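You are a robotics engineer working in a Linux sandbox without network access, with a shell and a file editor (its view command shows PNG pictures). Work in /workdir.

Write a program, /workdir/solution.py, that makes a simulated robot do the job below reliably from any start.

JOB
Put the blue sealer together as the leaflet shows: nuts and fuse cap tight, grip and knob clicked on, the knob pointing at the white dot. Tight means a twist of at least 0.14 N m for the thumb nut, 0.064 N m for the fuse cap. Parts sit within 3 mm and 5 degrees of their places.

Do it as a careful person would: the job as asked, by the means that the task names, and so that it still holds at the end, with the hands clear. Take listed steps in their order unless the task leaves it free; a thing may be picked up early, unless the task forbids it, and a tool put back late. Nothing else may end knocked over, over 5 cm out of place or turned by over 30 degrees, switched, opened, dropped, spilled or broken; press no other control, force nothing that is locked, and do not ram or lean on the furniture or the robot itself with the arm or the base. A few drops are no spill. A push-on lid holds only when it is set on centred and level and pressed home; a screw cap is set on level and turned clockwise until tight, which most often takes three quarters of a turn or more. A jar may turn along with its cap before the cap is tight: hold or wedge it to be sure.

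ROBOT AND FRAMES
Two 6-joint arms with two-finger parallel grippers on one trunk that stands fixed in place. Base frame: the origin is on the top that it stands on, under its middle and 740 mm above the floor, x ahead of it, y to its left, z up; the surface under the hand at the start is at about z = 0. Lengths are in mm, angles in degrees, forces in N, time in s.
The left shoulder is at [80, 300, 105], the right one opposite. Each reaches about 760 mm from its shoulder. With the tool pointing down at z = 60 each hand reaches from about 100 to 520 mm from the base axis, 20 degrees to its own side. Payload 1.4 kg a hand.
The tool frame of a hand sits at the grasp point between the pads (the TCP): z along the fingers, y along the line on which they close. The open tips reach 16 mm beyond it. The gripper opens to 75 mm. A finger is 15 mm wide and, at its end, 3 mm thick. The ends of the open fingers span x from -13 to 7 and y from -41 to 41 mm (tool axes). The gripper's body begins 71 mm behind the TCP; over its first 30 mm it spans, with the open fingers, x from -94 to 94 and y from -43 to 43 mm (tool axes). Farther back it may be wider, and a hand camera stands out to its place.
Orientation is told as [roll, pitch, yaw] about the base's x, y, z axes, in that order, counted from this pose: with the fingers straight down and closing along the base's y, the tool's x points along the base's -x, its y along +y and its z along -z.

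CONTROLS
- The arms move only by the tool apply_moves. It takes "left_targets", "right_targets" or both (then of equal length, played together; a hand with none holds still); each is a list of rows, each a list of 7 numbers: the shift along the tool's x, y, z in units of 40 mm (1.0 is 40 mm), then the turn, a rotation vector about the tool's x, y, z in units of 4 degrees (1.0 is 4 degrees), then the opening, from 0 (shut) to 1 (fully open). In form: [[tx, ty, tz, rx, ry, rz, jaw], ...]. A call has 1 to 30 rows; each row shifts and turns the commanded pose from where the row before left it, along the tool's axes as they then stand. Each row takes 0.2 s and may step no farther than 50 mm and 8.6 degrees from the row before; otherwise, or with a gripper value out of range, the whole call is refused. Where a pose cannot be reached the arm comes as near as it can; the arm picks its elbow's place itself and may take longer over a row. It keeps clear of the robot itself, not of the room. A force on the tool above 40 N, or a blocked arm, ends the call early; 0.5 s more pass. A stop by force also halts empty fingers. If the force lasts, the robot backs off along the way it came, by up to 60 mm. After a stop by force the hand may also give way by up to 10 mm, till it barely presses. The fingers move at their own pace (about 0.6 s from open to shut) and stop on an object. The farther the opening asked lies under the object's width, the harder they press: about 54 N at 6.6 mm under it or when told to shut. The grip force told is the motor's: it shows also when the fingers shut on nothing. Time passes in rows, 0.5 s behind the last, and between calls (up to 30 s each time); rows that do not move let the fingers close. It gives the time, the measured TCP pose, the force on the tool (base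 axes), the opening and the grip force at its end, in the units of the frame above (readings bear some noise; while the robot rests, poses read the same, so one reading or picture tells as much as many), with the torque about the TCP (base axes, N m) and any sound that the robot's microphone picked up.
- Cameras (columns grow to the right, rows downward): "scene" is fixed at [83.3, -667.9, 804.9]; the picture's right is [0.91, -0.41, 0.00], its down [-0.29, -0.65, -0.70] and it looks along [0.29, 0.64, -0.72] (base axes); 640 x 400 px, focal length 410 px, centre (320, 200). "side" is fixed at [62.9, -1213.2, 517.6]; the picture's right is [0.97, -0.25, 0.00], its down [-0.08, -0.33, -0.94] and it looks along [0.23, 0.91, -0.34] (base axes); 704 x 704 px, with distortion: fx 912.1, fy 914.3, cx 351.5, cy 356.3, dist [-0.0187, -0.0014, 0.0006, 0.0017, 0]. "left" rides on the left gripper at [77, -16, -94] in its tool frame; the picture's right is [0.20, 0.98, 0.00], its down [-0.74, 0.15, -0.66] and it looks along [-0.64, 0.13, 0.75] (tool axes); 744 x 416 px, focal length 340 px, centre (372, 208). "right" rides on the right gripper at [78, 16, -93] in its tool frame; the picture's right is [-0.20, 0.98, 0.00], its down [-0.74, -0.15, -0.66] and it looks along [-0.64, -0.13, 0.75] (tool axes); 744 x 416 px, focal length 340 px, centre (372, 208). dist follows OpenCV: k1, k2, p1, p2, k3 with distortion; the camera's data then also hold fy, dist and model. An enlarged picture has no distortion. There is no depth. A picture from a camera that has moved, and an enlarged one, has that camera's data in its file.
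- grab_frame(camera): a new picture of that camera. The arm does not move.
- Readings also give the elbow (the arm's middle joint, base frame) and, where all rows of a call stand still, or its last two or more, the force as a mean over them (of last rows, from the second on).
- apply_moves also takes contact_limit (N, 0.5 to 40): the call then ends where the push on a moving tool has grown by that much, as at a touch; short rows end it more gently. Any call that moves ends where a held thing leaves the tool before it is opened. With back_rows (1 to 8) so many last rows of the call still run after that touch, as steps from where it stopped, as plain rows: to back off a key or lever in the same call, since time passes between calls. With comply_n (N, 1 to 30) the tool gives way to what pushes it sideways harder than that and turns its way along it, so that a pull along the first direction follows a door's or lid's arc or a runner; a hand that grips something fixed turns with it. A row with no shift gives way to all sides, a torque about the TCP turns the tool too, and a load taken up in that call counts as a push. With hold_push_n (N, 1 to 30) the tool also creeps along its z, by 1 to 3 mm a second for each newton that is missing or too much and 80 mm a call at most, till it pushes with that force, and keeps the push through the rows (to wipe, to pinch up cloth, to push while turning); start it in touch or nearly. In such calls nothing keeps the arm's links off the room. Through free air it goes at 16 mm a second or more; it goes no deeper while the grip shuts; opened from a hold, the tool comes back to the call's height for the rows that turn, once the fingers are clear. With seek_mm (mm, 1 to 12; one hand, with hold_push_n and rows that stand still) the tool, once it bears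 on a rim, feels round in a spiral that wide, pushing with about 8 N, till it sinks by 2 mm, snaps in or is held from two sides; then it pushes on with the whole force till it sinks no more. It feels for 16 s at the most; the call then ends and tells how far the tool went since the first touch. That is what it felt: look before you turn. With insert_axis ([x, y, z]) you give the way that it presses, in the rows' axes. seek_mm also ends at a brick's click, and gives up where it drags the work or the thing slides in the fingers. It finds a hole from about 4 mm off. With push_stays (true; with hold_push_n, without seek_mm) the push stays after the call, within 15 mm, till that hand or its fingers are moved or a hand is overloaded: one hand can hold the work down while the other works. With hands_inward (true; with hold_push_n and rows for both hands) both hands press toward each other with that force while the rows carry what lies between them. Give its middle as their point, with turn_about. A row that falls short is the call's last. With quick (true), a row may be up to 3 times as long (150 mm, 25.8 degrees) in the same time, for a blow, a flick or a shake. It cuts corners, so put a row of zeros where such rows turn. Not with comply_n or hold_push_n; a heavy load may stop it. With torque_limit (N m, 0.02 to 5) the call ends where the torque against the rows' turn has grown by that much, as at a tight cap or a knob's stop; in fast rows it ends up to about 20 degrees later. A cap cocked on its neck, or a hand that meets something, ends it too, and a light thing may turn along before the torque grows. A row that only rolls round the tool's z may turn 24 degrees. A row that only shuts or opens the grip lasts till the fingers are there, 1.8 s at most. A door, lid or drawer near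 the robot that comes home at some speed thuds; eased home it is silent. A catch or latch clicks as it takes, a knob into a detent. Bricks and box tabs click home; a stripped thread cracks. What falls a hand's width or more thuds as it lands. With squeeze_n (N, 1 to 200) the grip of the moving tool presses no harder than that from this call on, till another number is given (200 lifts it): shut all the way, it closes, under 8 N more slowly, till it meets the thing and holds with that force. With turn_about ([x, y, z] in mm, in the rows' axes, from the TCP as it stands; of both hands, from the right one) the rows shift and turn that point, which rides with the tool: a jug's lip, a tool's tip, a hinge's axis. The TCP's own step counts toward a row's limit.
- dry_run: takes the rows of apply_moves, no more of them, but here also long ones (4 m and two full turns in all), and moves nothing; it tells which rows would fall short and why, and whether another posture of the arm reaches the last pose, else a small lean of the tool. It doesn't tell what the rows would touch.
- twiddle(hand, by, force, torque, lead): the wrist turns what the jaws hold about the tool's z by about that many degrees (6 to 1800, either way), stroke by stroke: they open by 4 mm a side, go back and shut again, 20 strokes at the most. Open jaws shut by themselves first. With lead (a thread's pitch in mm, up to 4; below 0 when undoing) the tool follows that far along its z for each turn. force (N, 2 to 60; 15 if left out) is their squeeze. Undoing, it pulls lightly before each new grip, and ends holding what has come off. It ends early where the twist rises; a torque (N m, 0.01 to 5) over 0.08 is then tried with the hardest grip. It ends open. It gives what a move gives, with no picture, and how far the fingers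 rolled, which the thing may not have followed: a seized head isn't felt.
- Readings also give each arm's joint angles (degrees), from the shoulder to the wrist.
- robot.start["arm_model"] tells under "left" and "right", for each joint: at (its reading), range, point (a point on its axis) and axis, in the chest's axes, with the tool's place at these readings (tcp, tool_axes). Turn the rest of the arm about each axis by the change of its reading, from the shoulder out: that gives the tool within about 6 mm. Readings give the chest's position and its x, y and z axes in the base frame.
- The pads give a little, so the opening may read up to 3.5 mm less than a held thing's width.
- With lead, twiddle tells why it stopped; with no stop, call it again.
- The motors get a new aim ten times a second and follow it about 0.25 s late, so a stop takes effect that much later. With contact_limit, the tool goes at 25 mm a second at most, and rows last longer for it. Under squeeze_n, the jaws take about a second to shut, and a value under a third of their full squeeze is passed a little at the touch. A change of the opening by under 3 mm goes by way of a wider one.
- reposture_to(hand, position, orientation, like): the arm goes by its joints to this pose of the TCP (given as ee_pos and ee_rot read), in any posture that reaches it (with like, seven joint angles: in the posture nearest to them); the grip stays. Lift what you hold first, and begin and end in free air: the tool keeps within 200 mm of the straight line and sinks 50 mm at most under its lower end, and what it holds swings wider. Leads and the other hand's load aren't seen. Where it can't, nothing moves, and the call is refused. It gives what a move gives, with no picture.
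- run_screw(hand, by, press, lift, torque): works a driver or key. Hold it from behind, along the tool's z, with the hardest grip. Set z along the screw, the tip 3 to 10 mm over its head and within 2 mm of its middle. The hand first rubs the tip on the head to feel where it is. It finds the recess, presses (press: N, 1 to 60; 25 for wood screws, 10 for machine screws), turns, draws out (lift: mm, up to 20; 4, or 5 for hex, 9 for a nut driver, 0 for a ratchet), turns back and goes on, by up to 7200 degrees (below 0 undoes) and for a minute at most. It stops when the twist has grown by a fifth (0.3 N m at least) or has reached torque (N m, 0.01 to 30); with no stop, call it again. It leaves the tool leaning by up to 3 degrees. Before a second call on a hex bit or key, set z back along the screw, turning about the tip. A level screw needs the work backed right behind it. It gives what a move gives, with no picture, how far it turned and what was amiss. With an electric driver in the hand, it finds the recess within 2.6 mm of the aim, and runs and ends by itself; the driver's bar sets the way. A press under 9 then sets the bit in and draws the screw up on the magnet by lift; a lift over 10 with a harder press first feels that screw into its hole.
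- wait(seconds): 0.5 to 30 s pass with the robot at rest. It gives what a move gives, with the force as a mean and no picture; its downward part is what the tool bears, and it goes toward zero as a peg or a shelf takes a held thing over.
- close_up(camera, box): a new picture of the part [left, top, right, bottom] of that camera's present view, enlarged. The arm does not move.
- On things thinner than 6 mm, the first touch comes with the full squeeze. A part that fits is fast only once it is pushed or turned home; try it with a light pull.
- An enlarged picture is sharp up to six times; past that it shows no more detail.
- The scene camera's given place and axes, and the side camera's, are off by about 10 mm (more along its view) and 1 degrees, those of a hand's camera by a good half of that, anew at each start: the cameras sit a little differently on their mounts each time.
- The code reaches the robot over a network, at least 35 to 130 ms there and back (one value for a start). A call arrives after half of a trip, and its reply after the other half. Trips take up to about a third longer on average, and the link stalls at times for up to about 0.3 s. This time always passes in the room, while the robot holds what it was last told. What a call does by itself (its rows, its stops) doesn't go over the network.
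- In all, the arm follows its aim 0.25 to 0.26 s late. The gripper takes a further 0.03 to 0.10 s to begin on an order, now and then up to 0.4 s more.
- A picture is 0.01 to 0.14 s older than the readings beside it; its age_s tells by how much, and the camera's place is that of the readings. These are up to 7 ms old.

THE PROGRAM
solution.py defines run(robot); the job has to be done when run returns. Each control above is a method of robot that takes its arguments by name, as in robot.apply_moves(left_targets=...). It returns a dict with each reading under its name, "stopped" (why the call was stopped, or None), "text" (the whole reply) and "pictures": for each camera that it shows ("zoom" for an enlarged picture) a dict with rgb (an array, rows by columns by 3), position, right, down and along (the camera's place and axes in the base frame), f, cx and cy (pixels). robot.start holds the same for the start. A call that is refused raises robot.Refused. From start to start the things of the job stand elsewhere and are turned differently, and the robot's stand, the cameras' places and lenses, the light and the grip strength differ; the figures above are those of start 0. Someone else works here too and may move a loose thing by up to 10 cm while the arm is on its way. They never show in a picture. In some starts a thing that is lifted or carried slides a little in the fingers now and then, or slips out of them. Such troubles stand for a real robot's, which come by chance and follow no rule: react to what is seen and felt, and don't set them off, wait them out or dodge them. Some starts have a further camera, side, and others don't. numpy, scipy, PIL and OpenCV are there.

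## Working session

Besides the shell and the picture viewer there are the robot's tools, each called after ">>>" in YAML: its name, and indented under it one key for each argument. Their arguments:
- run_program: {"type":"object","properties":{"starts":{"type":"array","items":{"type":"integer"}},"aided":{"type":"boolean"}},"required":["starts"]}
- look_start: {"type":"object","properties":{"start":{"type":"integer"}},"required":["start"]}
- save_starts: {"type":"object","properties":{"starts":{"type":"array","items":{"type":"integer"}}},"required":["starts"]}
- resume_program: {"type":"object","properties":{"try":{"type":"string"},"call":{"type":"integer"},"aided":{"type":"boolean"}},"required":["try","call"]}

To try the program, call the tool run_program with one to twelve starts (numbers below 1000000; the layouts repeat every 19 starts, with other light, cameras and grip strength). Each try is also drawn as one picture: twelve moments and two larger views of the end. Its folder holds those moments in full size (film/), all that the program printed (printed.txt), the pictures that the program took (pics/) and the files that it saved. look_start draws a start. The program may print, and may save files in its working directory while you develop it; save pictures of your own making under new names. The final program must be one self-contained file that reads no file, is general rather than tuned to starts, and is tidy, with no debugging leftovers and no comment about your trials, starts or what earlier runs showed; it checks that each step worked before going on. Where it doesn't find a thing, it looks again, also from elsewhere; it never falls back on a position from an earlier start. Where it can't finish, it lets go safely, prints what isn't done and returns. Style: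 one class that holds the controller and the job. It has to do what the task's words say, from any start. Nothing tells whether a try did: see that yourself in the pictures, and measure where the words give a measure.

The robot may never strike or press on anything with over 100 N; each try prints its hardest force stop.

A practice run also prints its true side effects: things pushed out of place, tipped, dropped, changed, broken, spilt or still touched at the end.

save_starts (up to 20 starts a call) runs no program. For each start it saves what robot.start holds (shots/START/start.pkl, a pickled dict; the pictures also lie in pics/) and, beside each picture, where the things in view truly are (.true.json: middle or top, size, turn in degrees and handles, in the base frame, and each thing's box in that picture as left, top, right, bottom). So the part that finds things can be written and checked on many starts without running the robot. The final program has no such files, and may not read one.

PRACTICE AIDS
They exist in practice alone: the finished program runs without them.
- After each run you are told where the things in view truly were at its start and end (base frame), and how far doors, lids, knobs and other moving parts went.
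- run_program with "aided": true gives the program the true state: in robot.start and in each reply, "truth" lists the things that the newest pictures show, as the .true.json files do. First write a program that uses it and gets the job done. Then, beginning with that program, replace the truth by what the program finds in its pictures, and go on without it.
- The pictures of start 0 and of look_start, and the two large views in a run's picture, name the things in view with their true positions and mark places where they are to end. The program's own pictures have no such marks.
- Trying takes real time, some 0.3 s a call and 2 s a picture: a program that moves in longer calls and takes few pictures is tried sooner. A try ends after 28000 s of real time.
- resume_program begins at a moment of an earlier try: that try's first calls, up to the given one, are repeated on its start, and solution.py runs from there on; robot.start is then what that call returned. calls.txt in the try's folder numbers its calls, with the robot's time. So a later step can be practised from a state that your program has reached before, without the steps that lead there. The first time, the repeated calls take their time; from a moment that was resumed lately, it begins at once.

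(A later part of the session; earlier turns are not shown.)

```bash
cd /workdir/src; wc -l *.py; cat a_geometry.py c_models.py
```

```text
   171 a_geometry.py
   348 b_vision.py
   211 c_models.py
   462 d_job.py
   186 e_find.py
   126 f_plan.py
   323 g_handle.py
   280 h_fit.py
  2107 total
"""Puts the blue sealer together with two arms.

Every thing is modelled as a few convex bodies whose edges are fitted to the hand cameras' pictures.
The fingers calibrate the cameras' mounts and the sealer's base calibrates the arms. Each part is then
found, picked, measured in the hand, set in its place and checked, in the order of the leaflet.
Lengths are in mm and angles in degrees; a pose is a 4 x 4 matrix.
"""
from contextlib import suppress
from dataclasses import dataclass
from types import SimpleNamespace

import cv2
import numpy as np
from scipy import fft
from scipy.linalg import block_diag
from scipy.optimize import least_squares
from scipy.spatial import ConvexHull
from scipy.spatial.distance import cdist
from scipy.spatial.transform import Rotation

# ---------------------------------------------------------------- geometry

X, Y, Z = range(3)
SAME = np.eye(4)
DOWN = np.diag([-1.0, 1, -1, 1])


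def shift(x=0.0, y=0.0, z=0.0):
    offset = np.stack(np.broadcast_arrays(x, y, z), -1)
    pose = np.tile(SAME, offset.shape[:-1] + (1, 1))
    pose[..., :3, 3] = offset
    return pose


def turn(axis, degrees):
    angle = np.radians(degrees)
    pose = np.tile(SAME, angle.shape + (1, 1))
    a, b = (axis + 1) % 3, (axis + 2) % 3
    pose[..., a, a] = pose[..., b, b] = np.cos(angle)
    pose[..., a, b], pose[..., b, a] = -np.sin(angle), np.sin(angle)
    return pose


def nudge(step):
    """The motion given by a shift and a rotation vector."""
    step = np.asarray(step, float)
    pose = shift(*step.T[:3])
    pose[..., :3, :3] = Rotation.from_rotvec(step[..., 3:], degrees=True).as_matrix()
    return pose


def step_between(one, other):
    """The shift and rotation vector, in the axes of one pose, that lead to the other."""
    pose = inverse(one) @ other
    return np.concatenate([pose[..., :3, 3], Rotation.from_matrix(pose[..., :3, :3]).as_rotvec(degrees=True)], -1)


def inverse(pose):
    return np.linalg.inv(pose)


def apply(pose, points):
    return np.asarray(points, float) @ np.swapaxes(pose[..., :3, :3], -1, -2) + pose[..., None, :3, 3]


def place_of(pose):
    return pose[..., :3, 3]


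def yaw_of(pose):
    return np.degrees(np.arctan2(pose[..., 1, 0], pose[..., 0, 0]))


def levelled(pose, z):
    return shift(*pose[:2, 3], z) @ turn(Z, yaw_of(pose))


def length(vector):
    return np.linalg.norm(vector, axis=-1)


def unit(vector):
    return vector / np.maximum(length(vector), 1e-9)[..., None]


def grid(*values):
    """All combinations of the given values, one to a row."""
    return np.stack(np.meshgrid(*values, indexing="ij"), -1).reshape(-1, len(values)).astype(float)


# ---------------------------------------------------------------- the arms

SIDES = {"left": 1, "right": -1}
OTHER = {"left": "right", "right": "left"}
ROOTS = {hand: shift(60, 300 * side, 105) for hand, side in SIDES.items()}
LOWEST = np.array([-148, -88, -74, -178, -88, -118.0])
HIGHEST = np.array([148, 118, 85, -2, 88, 118.0])
LINKS = ((Y, (20, 0, 0)), (Y, (0, 0, 264)), (Y, (245, 0, 60)), (X, (0, 0, -74)), (Z, (0, 0, 0)))
FLANGE = shift(-44, 0, -166.3) @ DOWN


def links(root, joints):
    """The poses of an arm's links, from the shoulder to the tool."""
    poses = [root @ turn(Z, joints[..., 0])]
    for i, (axis, offset) in enumerate(LINKS, 1):
        poses.append(poses[-1] @ shift(*offset) @ turn(axis, joints[..., i]))
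    return poses + [poses[-1] @ FLANGE]


def tool_at(root, joints):
    return links(root, joints)[-1]


def joints_for(root, tool):
    """The joint angles that bring the tool to a pose; where it is out of reach, the elbow's is out of its range."""
    wrist = inverse(root) @ tool @ inverse(FLANGE)
    x, y, z = np.moveaxis(place_of(wrist), -1, 0)
    swing = np.degrees(np.arctan2(y, x))
    axes = turn(Z, -swing) @ wrist
    pitch = np.arctan2(axes[..., 0, 2], axes[..., 2, 2])
    out, up = np.hypot(x, y) - 20 + 74 * np.sin(pitch), z + 74 * np.cos(pitch)
    span, upper, fore = np.hypot(out, up), 264, np.hypot(245, 60)
    shoulder = np.arctan2(out, up) - np.arccos(np.clip((upper ** 2 + span ** 2 - fore ** 2) / (2 * upper * span), -1, 1))
    elbow = np.arccos(np.clip((span ** 2 - upper ** 2 - fore ** 2) / (2 * upper * fore), -1, 1)) - np.arctan2(245, 60)
    lean, roll = -np.arcsin(np.clip(axes[..., 1, 2], -1, 1)), np.arctan2(axes[..., 1, 0], axes[..., 1, 1])
    return np.degrees(np.stack([np.radians(swing), shoulder, elbow, pitch - shoulder - elbow, lean, roll], -1))


def read_tool(reply, hand):
    roll, pitch, yaw = reply[hand + "_ee_rot"]
    return shift(*reply[hand + "_ee_pos"]) @ turn(Z, yaw) @ turn(Y, pitch) @ turn(X, roll) @ DOWN


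def read_joints(reply, hand):
    """The joint angles, worked out from the tool's pose, which is told more finely than they are."""
    return joints_for(ROOTS[hand], read_tool(reply, hand))


def beads(start, end, radius, count):
    return np.c_[np.linspace(start, end, count), np.full(count, radius)]


# Balls (x, y, z, radius) that fill the links, by the link's number, the left hand, and a finger, from its pad outward.
LINK_BALLS = {1: beads((0, 0, 40), (0, 0, 264), 42, 6), 2: beads((0, 0, 60), (245, 0, 60), 40, 7), 3: beads((50, 0, -74), (72, 0, -74), 42, 2)}
HAND_BALLS = np.r_[beads((-44, 0, -170), (-44, 0, -105), 35, 3), beads((-10, 0, -120), (55, 0, -103), 12, 4), [(80, -16, -100, 22)],
                   beads((6, -32, -76), (6, 32, -76), 15, 4), beads((-82, -32, -82), (-82, 32, -82), 19, 4)]
FINGER_BALLS = np.r_[beads((4, 1.4, 15), (-4, 1.4, 15), 1.4, 4), beads((4.5, 2, 9), (-8, 2, 9), 2, 4),
                     beads((4.5, 2.6, 1), (-14, 2.6, 1), 2.6, 4), beads((4, 3.6, -10), (-22, 3.6, -10), 3.6, 4),
                     beads((2, 6, -24), (-32, 5, -24), 6, 4), beads((0, 10, -42), (-48, 7, -42), 9, 4),
                     beads((-2, 12, -60), (-88, 6, -62), 12, 5)]


def hand_balls(hand, opening, load=()):
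    """The middles, in the tool's frame, and the radii of the balls that fill a hand and what it holds."""
    groups = [HAND_BALLS * [1, SIDES[hand], 1, 1], FINGER_BALLS, FINGER_BALLS * [1, -1, 1, 1], np.reshape(load, (-1, 4))]
    travel = np.outer(np.repeat([0, 0.5, -0.5, 0], [len(group) for group in groups]), (0, 1, 0))
    return np.vstack(groups)[:, :3] + np.multiply.outer(opening, travel), np.vstack(groups)[:, 3]


def arm_balls(hand, root, joints, opening, load=()):
    """The middles and radii of the balls that fill an arm, from the shoulder out."""
    poses = links(root, joints)
    groups = [(link, balls[:, :3], balls[:, 3]) for link, balls in LINK_BALLS.items()] + [(6, *hand_balls(hand, opening, load))]
    return np.concatenate([apply(poses[link], middles) for link, middles, _ in groups], -2), np.concatenate([radii for *_, radii in groups])


def apart(middles, radii, others, sizes):
    """How far each of some sets of balls stays from other balls, less a margin that grows with their size."""
    both = radii[:, None] + sizes
    both += (0.35 * both).clip(None, 25)
    return np.array([(cdist(balls, others) - both).min() for balls in middles])

# ---------------------------------------------------------------- models

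def hand_bodies(opening):
    """The fingers and the gripper's body in the tool's frame."""
    tip = [(3.8, 0, 16.3), (-4.7, 0, 16.3), (5.55, 2.75, 15), (-4.7, 2.75, 15)]
    knee = [(8.4, 0.1, -11.9), (5.9, 7.35, -11.9), (-27.3, 0.1, -11.9), (-27.3, 6.35, -11.9)]
    root = [(6.95, 3.25, -50.9), (6.95, 22.6, -50.9), (-62.7, 3.25, -50.9), (-62.7, 12, -50.9)]
    slide = [(x, y, z) for x, wide in ((9, 24), (-95, 12)) for y in (1.5, wide) for z in (-53, -72)]
    bodies = [box((-95, 24), (-46, 46), (-90, -67))]
    for side in (1, -1):
        for corners, tint in ((tip + knee, "black"), (knee + root, "black"), (slide, None)):
            bodies.append(solid(np.add(corners, (0, opening / 2, 0)) * (1, side, 1), tint))
    return bodies


def base_bodies():
    """The sealer's base. Origin: on its top, midway between the terminals; x to the hinge, y to the back."""
    bodies = [box((-125, 165), (-40, 39.9), (-47.5, 0), "blue", 4.3), box((-85, 85.9), (-88, -30), (-47.5, 0), "blue", 4.3),
              box((-73, 73), (-9.6, 9.6), (0, 4)), rod((-58, -62, 0), 7.95, 0, 16, "unblue", 0.3),
              disc((-58, -62, 16), 3.75), rod((55, -62, 0), 2.95, 0, 11.5, "any", 1),
              disc((55, -82, 0), 2.5, "white"), disc((5, -72, 0.3), 4, "red")]
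    for side in (-1, 1):
        cheek = [(145 + 12 * np.cos(a), y * side, 27.7 + 12 * np.sin(a)) for a in np.linspace(0, np.pi, 19) for y in (15, 23)]
        bodies += [rod((92 * side, 0, 0), 7.9, 0, 8, "white", 0.4), rod((92 * side, 0, 0), 2.4, 8, 24.4, "brass", 0.7),
                   rod((0, 25.5 * side, 0), 2.4, 0, 18.6, "any", 0.7),
                   rod((52 * side, 25.5, 0), 2.4, 0, 6.2, "any", 1), rod((52 * side, -25.5, 0), 2.4, 0, 6.2, "any", 1),
                   box((145 + 12 * side, 145 + 15.5 * side), (-15, 15), (0, 27)),
                   solid(cheek + [(x, y * side, 0) for x in (133, 157) for y in (15, 23)], "any", creases=True),
                   disc((145, 15 * side, 27.7), 3.5, axis=Y), disc((145, 23 * side, 27.7), 3.5, axis=Y)]
    return bodies


BASE, BASE_HEIGHT = base_bodies(), 50
BASE_TOP = grid([-125, -60, 20, 90, 160], [-85, -40, 0, 40], [0])
LINK_BODIES = {1: [box((-38, 38), (-38, 38), (-20, 300))], 2: [box((-35, 280), (-38, 38), (-35, 98))],
               3: [box((-35, 105), (-38, 38), (-110, 0))], 6: [box((-98, 0), (-50, 50), (-205, -67)), box((0, 104), (-42, 42), (-135, -78))]}
STAND = [box((-55, 55), (-55, 55), (0, 900))] + [box((15, 108), (y - 48, y + 48), (0, 145)) for y in (-300, 300)]

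LEAFLET = [box((0, 1), (-210, 210), (6, 307), "white"), box((2, 160), (-150, 150), (0, 305))]
LEANING = turn(Y, 30)
NEXT_PLACE = [box((0, 200), (-500, 0), (0, 320))]
BOARD = [box((-100, 100), (-55, 55), (0, 8), "tan", 0.7), rod((-60, -30, 0), 8.7, 8, 20, "any", 0.4, creases=True),
         box((39.5, 60), (-23, 8), (8, 20), "any", creases=True), box((46, 54), (-45.5, -34), (8, 13.4), "any")] + [
    box((x - 4.8, x + 4.8), (20.5, 50), (8, 19.1), "any", creases=True) for x in (-55.3, 55.3)]
UP, TIP = np.array([0, 0, 1.0]), 16.3
PINCH = shift(z=TIP - 4)
UPSIDE_DOWN, ON_SIDE, TOPPLED = turn(X, 180), turn(X, 90), turn(Y, 90)


def along(z, *xs):
    return [(x, 0, z) for x in sorted({*xs, *np.negative(xs)})]


def extent(bodies, pose=SAME):
    """The lowest and the highest corner of the box round a model."""
    corners = np.vstack([apply(pose, body.corners) + way * body.soft for body in bodies for way in (-1, 1)])
    return corners.min(0), corners.max(0)


def grasps_of(bodies, period, long, width, depth, pinches, lying=SAME):
    """The tool's poses for pinching a part across a `width` at one of the `pinches`, from above as it is `lying`, with
    the fingertips `depth` beyond. Also: those poses once the pads have squared the part up, and how awkward they are."""
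    low, high = extent(bodies, lying)
    yaws = [0] if period < 360 and lying is SAME else [0, 180] if long or lying is TOPPLED else np.arange(0, 360, 15 if period else 360)
    at, yaw, skew, tilt, lean = grid(range(len(pinches)), yaws, spaced(15 * long, 15), np.arange(-50, 60 - 20 * long, 10), spaced(20, 10)).T
    points = apply(lying, pinches)[at.astype(int)]
    tips, sideways = points[:, Z] - low[Z] - depth * np.cos(np.radians(tilt)), abs(np.sin(np.radians(lean)))
    lowest = (points[:, Z] - low[Z] - depth).clip(1.2, 3.3)
    rise = (np.maximum(lowest, 1.2 + (width / 2 + 5.5) * sideways) + 4.7 * abs(np.sin(np.radians(tilt))) - tips).clip(0)
    keep = tips + rise + width / 2 * sideways < (high - low)[Z] - 1
    at = inverse(lying) @ shift(*(points + np.outer(rise, UP)).T)
    poses, squared = (at @ turn(Z, yaw + k * skew) @ turn(Y, tilt) @ turn(X, k * lean) @ DOWN @ shift(z=depth - TIP) for k in (1, 0))
    rough = (lean != 0) | (skew != 0) | (lying is not SAME)
    return [x[keep] for x in (poses, squared, np.full(len(keep), width), rough, abs(points[:, X]) * long / 60 + abs(lean) / 8 + abs(skew) / 10)]


def kind_of(name, bodies, period, holds, entry, drop=0.0, rests=None, way=UP, play=2.2, squeeze=200, twist=0.0, clicks=False):
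    """A kind of part. It stands on its origin and looks the same after a turn by `period`. It is taken by one of
    its `holds` (see grasps_of), the first of which serves to fit it, and may lie as they or its `rests` say.
    It comes to its place against `way`, can first touch `entry` short of it, is let go `drop` short of it
    and is taken to be there when it is seen less than `play` from it."""
    low, high = extent(bodies)
    radius, long = (high - low)[1:].max() / 2, bool(high[X] - low[X] > 50)
    inset = np.eye(3)[X if long else Z] * ((high - low) / 2 - radius).clip(0)
    grasps, squared, widths, rough, awkward = map(np.concatenate, zip(*(grasps_of(bodies, period, long, *hold) for hold in holds)))
    rests = [shift(z=-extent(bodies, rest)[0][Z]) @ rest for rest in rests or [SAME] + [hold[3] for hold in holds[1:]]]
    return SimpleNamespace(
        name=name, bodies=bodies, period=period, width=holds[0][0], entry=entry, drop=drop, rests=rests, way=way, play=play,
        squeeze=squeeze, twist=twist, clicks=clicks, long=long, low=low, high=high, middle=(low + high) / 2,
        ends=grid([low[X], high[X]] if long else [0], [0], [0]), turns=turn(Z, np.arange(0, 360, max(period, 15))),
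        balls=beads((low + high) / 2 - inset, (low + high) / 2 + inset, radius, int((high - low)[X if long else Z] / radius)),
        grasps=grasps, squared=squared, widths=widths, rough=rough, awkward=awkward)


def round_holds(width, z, depth):
    return [(width, depth, [(0, 0, z)], lying) for lying in (SAME, UPSIDE_DOWN, TOPPLED)]


def lever_bodies():
    lug = [(132 + 11 * np.cos(a), y, 11 - 11 * np.sin(a)) for a in np.linspace(0, np.pi, 19) for y in (-14, 14)]
    return [box((-143, 140.5), (-14, 14), (21, 36), "blue", 3), box((-78, 52), (-6, 6), (3.5, 21), "any", weight=0.5),
            box((-78, 52), (-6, 6), (0, 3.5), "red"), solid([*lug, *grid((121, 143), (-14, 14), [22])], "any", creases=True),
            rod((-121.5, 0, 0), 3.8, 36, 46, "unblue", 1, weight=4), *(disc((132, y, 11), 3.5, axis=Y, weight=3) for y in (-14, 14))]


STATIONS = (0, 15, 30, 45, 57)
BAR = kind_of("insulating bar", [box((-70, 70), (-7, 7), (0, 14), "red", 0.7)], 180, [(14, 4, along(10, *STATIONS))], 4)
ELEMENT = kind_of(
    "heating element", [box((-84, 84), (-2, 2), (6.6, 7.3), "any", weight=0.3)] + [
        body for x in (-92, 92) for body in (rod((x, 0, 0), 7.9, 0, 8, "red", 0.4), disc((x, 0, 8), 3.2), disc((x, 0, 0), 3.2))], 180,
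    [(4, 5, along(7, 0, 18, 36)), (15.8, 3, along(4, 92), UPSIDE_DOWN), (8, 4, along(4, 92), ON_SIDE)], 16.4, drop=7, play=4)
NUT = kind_of(
    "thumb nut", [lathe((0, 0, 0), [(10.4, 8.3), (11, 8.9), (11, 16.4), (10, 18)], "brass"), rod((0, 0, 0), 6.1, 0, 8.3, "brass"),
                  disc((0, 0, 18), 2.8), disc((0, 0, 18), 10, weight=0.5), disc((0, 0, 0), 2.8), disc((0, 0, 0), 6)], 0,
    round_holds(21.4, 13, 4), 9.6, drop=4.6, twist=0.14)
COVER = kind_of(
    "strip cover", [box((-68, 68), (-12.3, 12.3), (0, 17), "tan", 0.1, creases=True), box((-68, 68), (-20.5, 20.5), (0, 1), "tan")], 180,
    [(24.6, 5, along(10, *STATIONS)), (41, 5, along(1, *STATIONS), UPSIDE_DOWN), (17, 6, np.add(along(8.5, *STATIONS), (0, 9, 0)), ON_SIDE)],
    18.6, rests=[SAME, UPSIDE_DOWN, turn(X, 117)])
STRIP = kind_of(
    "clamp strip", [box((-65, 65), (-10, 10), (0, 8), "grey", 0.3, creases=True)] + [
        disc((x, 0, z), 2.9, weight=3) for x in (-52, 0, 52) for z in (0, 8)], 180,
    [(20, 3, along(6.5, *STATIONS)), (8, 5, along(4, *STATIONS), ON_SIDE)], 17.6, drop=13.6)
FUSE = kind_of("fuse", [rod((0, 0, 0), 2.9, 0.1, 31.9, "grey"), *(disc((0, 0, z), 2.95, weight=2.5) for z in (0, 5.9, 26.1, 32))], 0,
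               [(6, 4, [(0, 0, 24)]), (6, 3, [(0, 0, 6)], TOPPLED)], 16, play=5, squeeze=12)
KNOB = kind_of(
    "timer knob", [lathe((0, 0, 0), [(12.9, 2), (12.75, 16), (12.4, 16.5)], "grey", weight=0.4), disc((0, 0, 16.5), 12.6),
                   rod((0, 0, 0), 14.15, 0, 1.9, "any", weight=0.4), disc((0, 0, 0), 3),
                   box((-1.15, 1.15), (-12, -0.1), (16.5, 16.9), "red", weight=3)], 360,
    round_holds(26, 10.5, 4.5), 11.5, drop=2, clicks=True)
CAP = kind_of("fuse cap", [lathe((0, 0, 0), [(9.6, 0.2), (9.7, 18.5), (9.1, 21.6)], "black"), disc((0, 0, 21.6), 9, weight=0.5),
                           disc((0, 0, 0.2), 4.2, weight=0.5)], 0, round_holds(19.4, 14, 5), 17, drop=2.5, twist=0.064)
LEVER = kind_of("pressure arm", lever_bodies(), 360, [(28, 6, along(29, 0, 20, 40, 60)), (28, 6, along(26, 0, 20, 40, 60), UPSIDE_DOWN)] + [
    (36, 8, along(18, 0, 20, 40), turn(X, roll)) for roll in (90, -90)], 22, rests=[SAME, turn(Y, 2.2) @ UPSIDE_DOWN, ON_SIDE, turn(X, -90)])
PIN = kind_of(
    "hinge pin", [lathe((0, 0, 0), [(8.4, -15), (8.9, -14.5), (8.9, -0.5), (8.4, 0)], "black", axis=X),
                  lathe((0, 0, 0), [(3, 0), (3, 47), (1.5, 49)], "any", axis=X, weight=0.7)], 360,
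    [(17.8, 5, [(-8.5, 0, 0)]), (15, -3.6, [(-7.5, 0, 0)], turn(Z, 90)), (17.8, 5, [(-7.5, 0, 0)], turn(Y, -90))], 49, drop=1,
    rests=[turn(Y, 7), turn(Y, -90)], way=np.array([0, -1.0, 0]))
PIN.turns = turn(X, spaced(45, 15))
GRIP = kind_of("palm grip", [lathe((0, 0, 0), [(19.2, 13.4), (19.6, 15), (19.6, 20.7), (16.9, 23.5), (8, 25.2), (1, 26)], "black"),
                             rod((0, 0, 0), 15.4, 0, 13.4, "black"), disc((0, 0, 0), 4, weight=0.5)], 0, round_holds(39.2, 17, 8), 10, drop=2, play=3.5, clicks=True)
PEG = shift(-121.5, 0, 36)

# The leaflet's steps: each part with its place on the base.
STEPS = [(BAR, SAME), (ELEMENT, shift(z=8)), (NUT, shift(92, 0, 16)), (NUT, shift(-92, 0, 16)), (COVER, SAME),
         (STRIP, shift(0, 25.5, 1)), (STRIP, shift(0, -25.5, 1)), (NUT, shift(0, 25.5, 9)), (NUT, shift(0, -25.5, 9)),
         (FUSE, shift(-58, -62)), (KNOB, shift(55, -62)), (CAP, shift(-58, -62, 15.2)), (LEVER, shift(13, 0, 16.9)),
         (PIN, shift(145, -23, 27.7) @ turn(Z, 90)), (GRIP, shift(13, 0, 16.9) @ PEG)]


def pointed(view, pose):
    """The knob's pose, turned so that its pointer lies where a picture shows red."""
    poses = pose @ turn(Z, np.arange(0, 360, 4))
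    colours = sample(view.rgb, project(view, apply(poses, grid([0], np.arange(-9, -3), [16.8]))))
    pose = poses[cv2.GaussianBlur((np.log(colours + 8) @ TINTS["red"]).mean(1), (1, 5), 0).argmax()]
    pointer, score = fit([view], KNOB.bodies[-1:], pose, (1.5, 1.5, 0.1, 0.1, 0.1, 12), 5)
    return pose @ turn(Z, yaw_of(inverse(pose) @ pointer) * (score > 0.4))


def jostled(views, kind, pose, blur, shifts, turns):
    """The best of the poses that come from shifting a part and turning it about its middle, and its score."""
    pivot = shift(*apply(pose, kind.middle)[0])
    motions = nudge(np.c_[np.repeat(shifts, len(turns), 0), np.tile(turns, (len(shifts), 1))])
    return search(views, kind.bodies, pose, step_between(pose, pivot @ motions @ inverse(pivot) @ pose), max(blur, 1))


def centred(kind, pose, middle):
    return shift(*middle - apply(pose, kind.middle)[0]) @ pose


def identify(views, kind, guess):
    """How a part lies that may have come to rest in any way, from a picture from above and one from aside.
    Gives its pose and how well they show it."""
    middle, eye = apply(guess, kind.middle)[0], place_of(views[0].camera)
    pixel, found = views[0].focal / length(eye - middle), []
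    for rest in kind.rests:
        yaws = yaw_of(guess) + np.array([0, 180]) if kind.long else np.arange(0, 360, 360 if abs(rest[Z, Z]) > 0.9 else 15)
        shifts = grid(spaced(14, 2), spaced(14, 2), spaced(20, 20)) @ np.array([(1, 0, 0), (0, 1, 0), unit(eye - middle)])
        coarse = [jostled(views[:1], kind, centred(kind, turn(Z, yaw) @ rest, middle), 1.2 * pixel, shifts, np.outer(spaced(6 * kind.long, 1.5), UP))
                  for yaw in yaws]
        for pose, _ in sorted(coarse, key=lambda result: -result[1])[:2]:
            sight, across = unit(eye - apply(pose, kind.middle)[0]), unit(np.cross(UP, pose[:3, X if kind.long else Z] + 1e-3))
            pose = jostled(views, kind, pose, 1.5 * pixel, np.outer(spaced(40, 2), sight), np.outer(spaced(36 * kind.long, 2), across))[0]
            for size in (2, 1):
                pose = jostled(views, kind, pose, 0.7 * size * pixel, grid(*[spaced(size, size)] * 3), np.zeros((1, 3)))[0]
                pose = fit(views, kind.bodies, pose, (4, 4, 4, 8, 8, 8), max(4, size * pixel))[0]
            pose = pointed(views[0], pose) if kind is KNOB and pose[Z, Z] > 0.9 else pose
            fits = [fit([view], kind.bodies, pose, (1.5, 1.5, 1.5, 1, 1, 1), max(4, pixel))[0] for view in views]
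            found.append((fits[0], np.mean([likeness(view, kind.bodies, seen) for view, seen in zip(views, fits)])))
    pose, score = max(found, key=lambda result: result[1])
    return settled(kind, pose, eye), score


def settled(kind, pose, eye):
    """The pose, moved along the line of sight and laid flat if that is nearly how it would rest on the table."""
    middle, rest = apply(pose, kind.middle)[0], max(kind.rests, key=lambda rest: rest[Z, :3] @ pose[Z, :3])
    if not kind.long and abs(pose[Z, Z]) < 0.7:
        pose, rest = pose @ turn(Z, np.degrees(np.arctan2(-pose[Z, Y], -pose[Z, X]))), kind.rests[-1]
    flat = turn(Z, yaw_of(pose @ inverse(rest))) @ rest
    height = apply(flat, kind.middle)[0, Z]
    if abs(middle[Z] - height) > 8 or length(step_between(flat, pose)[3 + kind.long:]) > (5 if kind.long else 25):
        return pose
    return centred(kind, flat, middle + (eye - middle) * (height - middle[Z]) / (eye - middle)[Z])


def between_pads(in_hand, grasp):
    """How a part can sit between flat pads: as a grasp says, but for a shift along them and a turn about their axis."""
    x, _, z, _, tilt, _ = step_between(PINCH, in_hand @ grasp @ PINCH)
    return PINCH @ shift(x, 0, z) @ turn(Y, tilt) @ inverse(grasp @ PINCH)
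```

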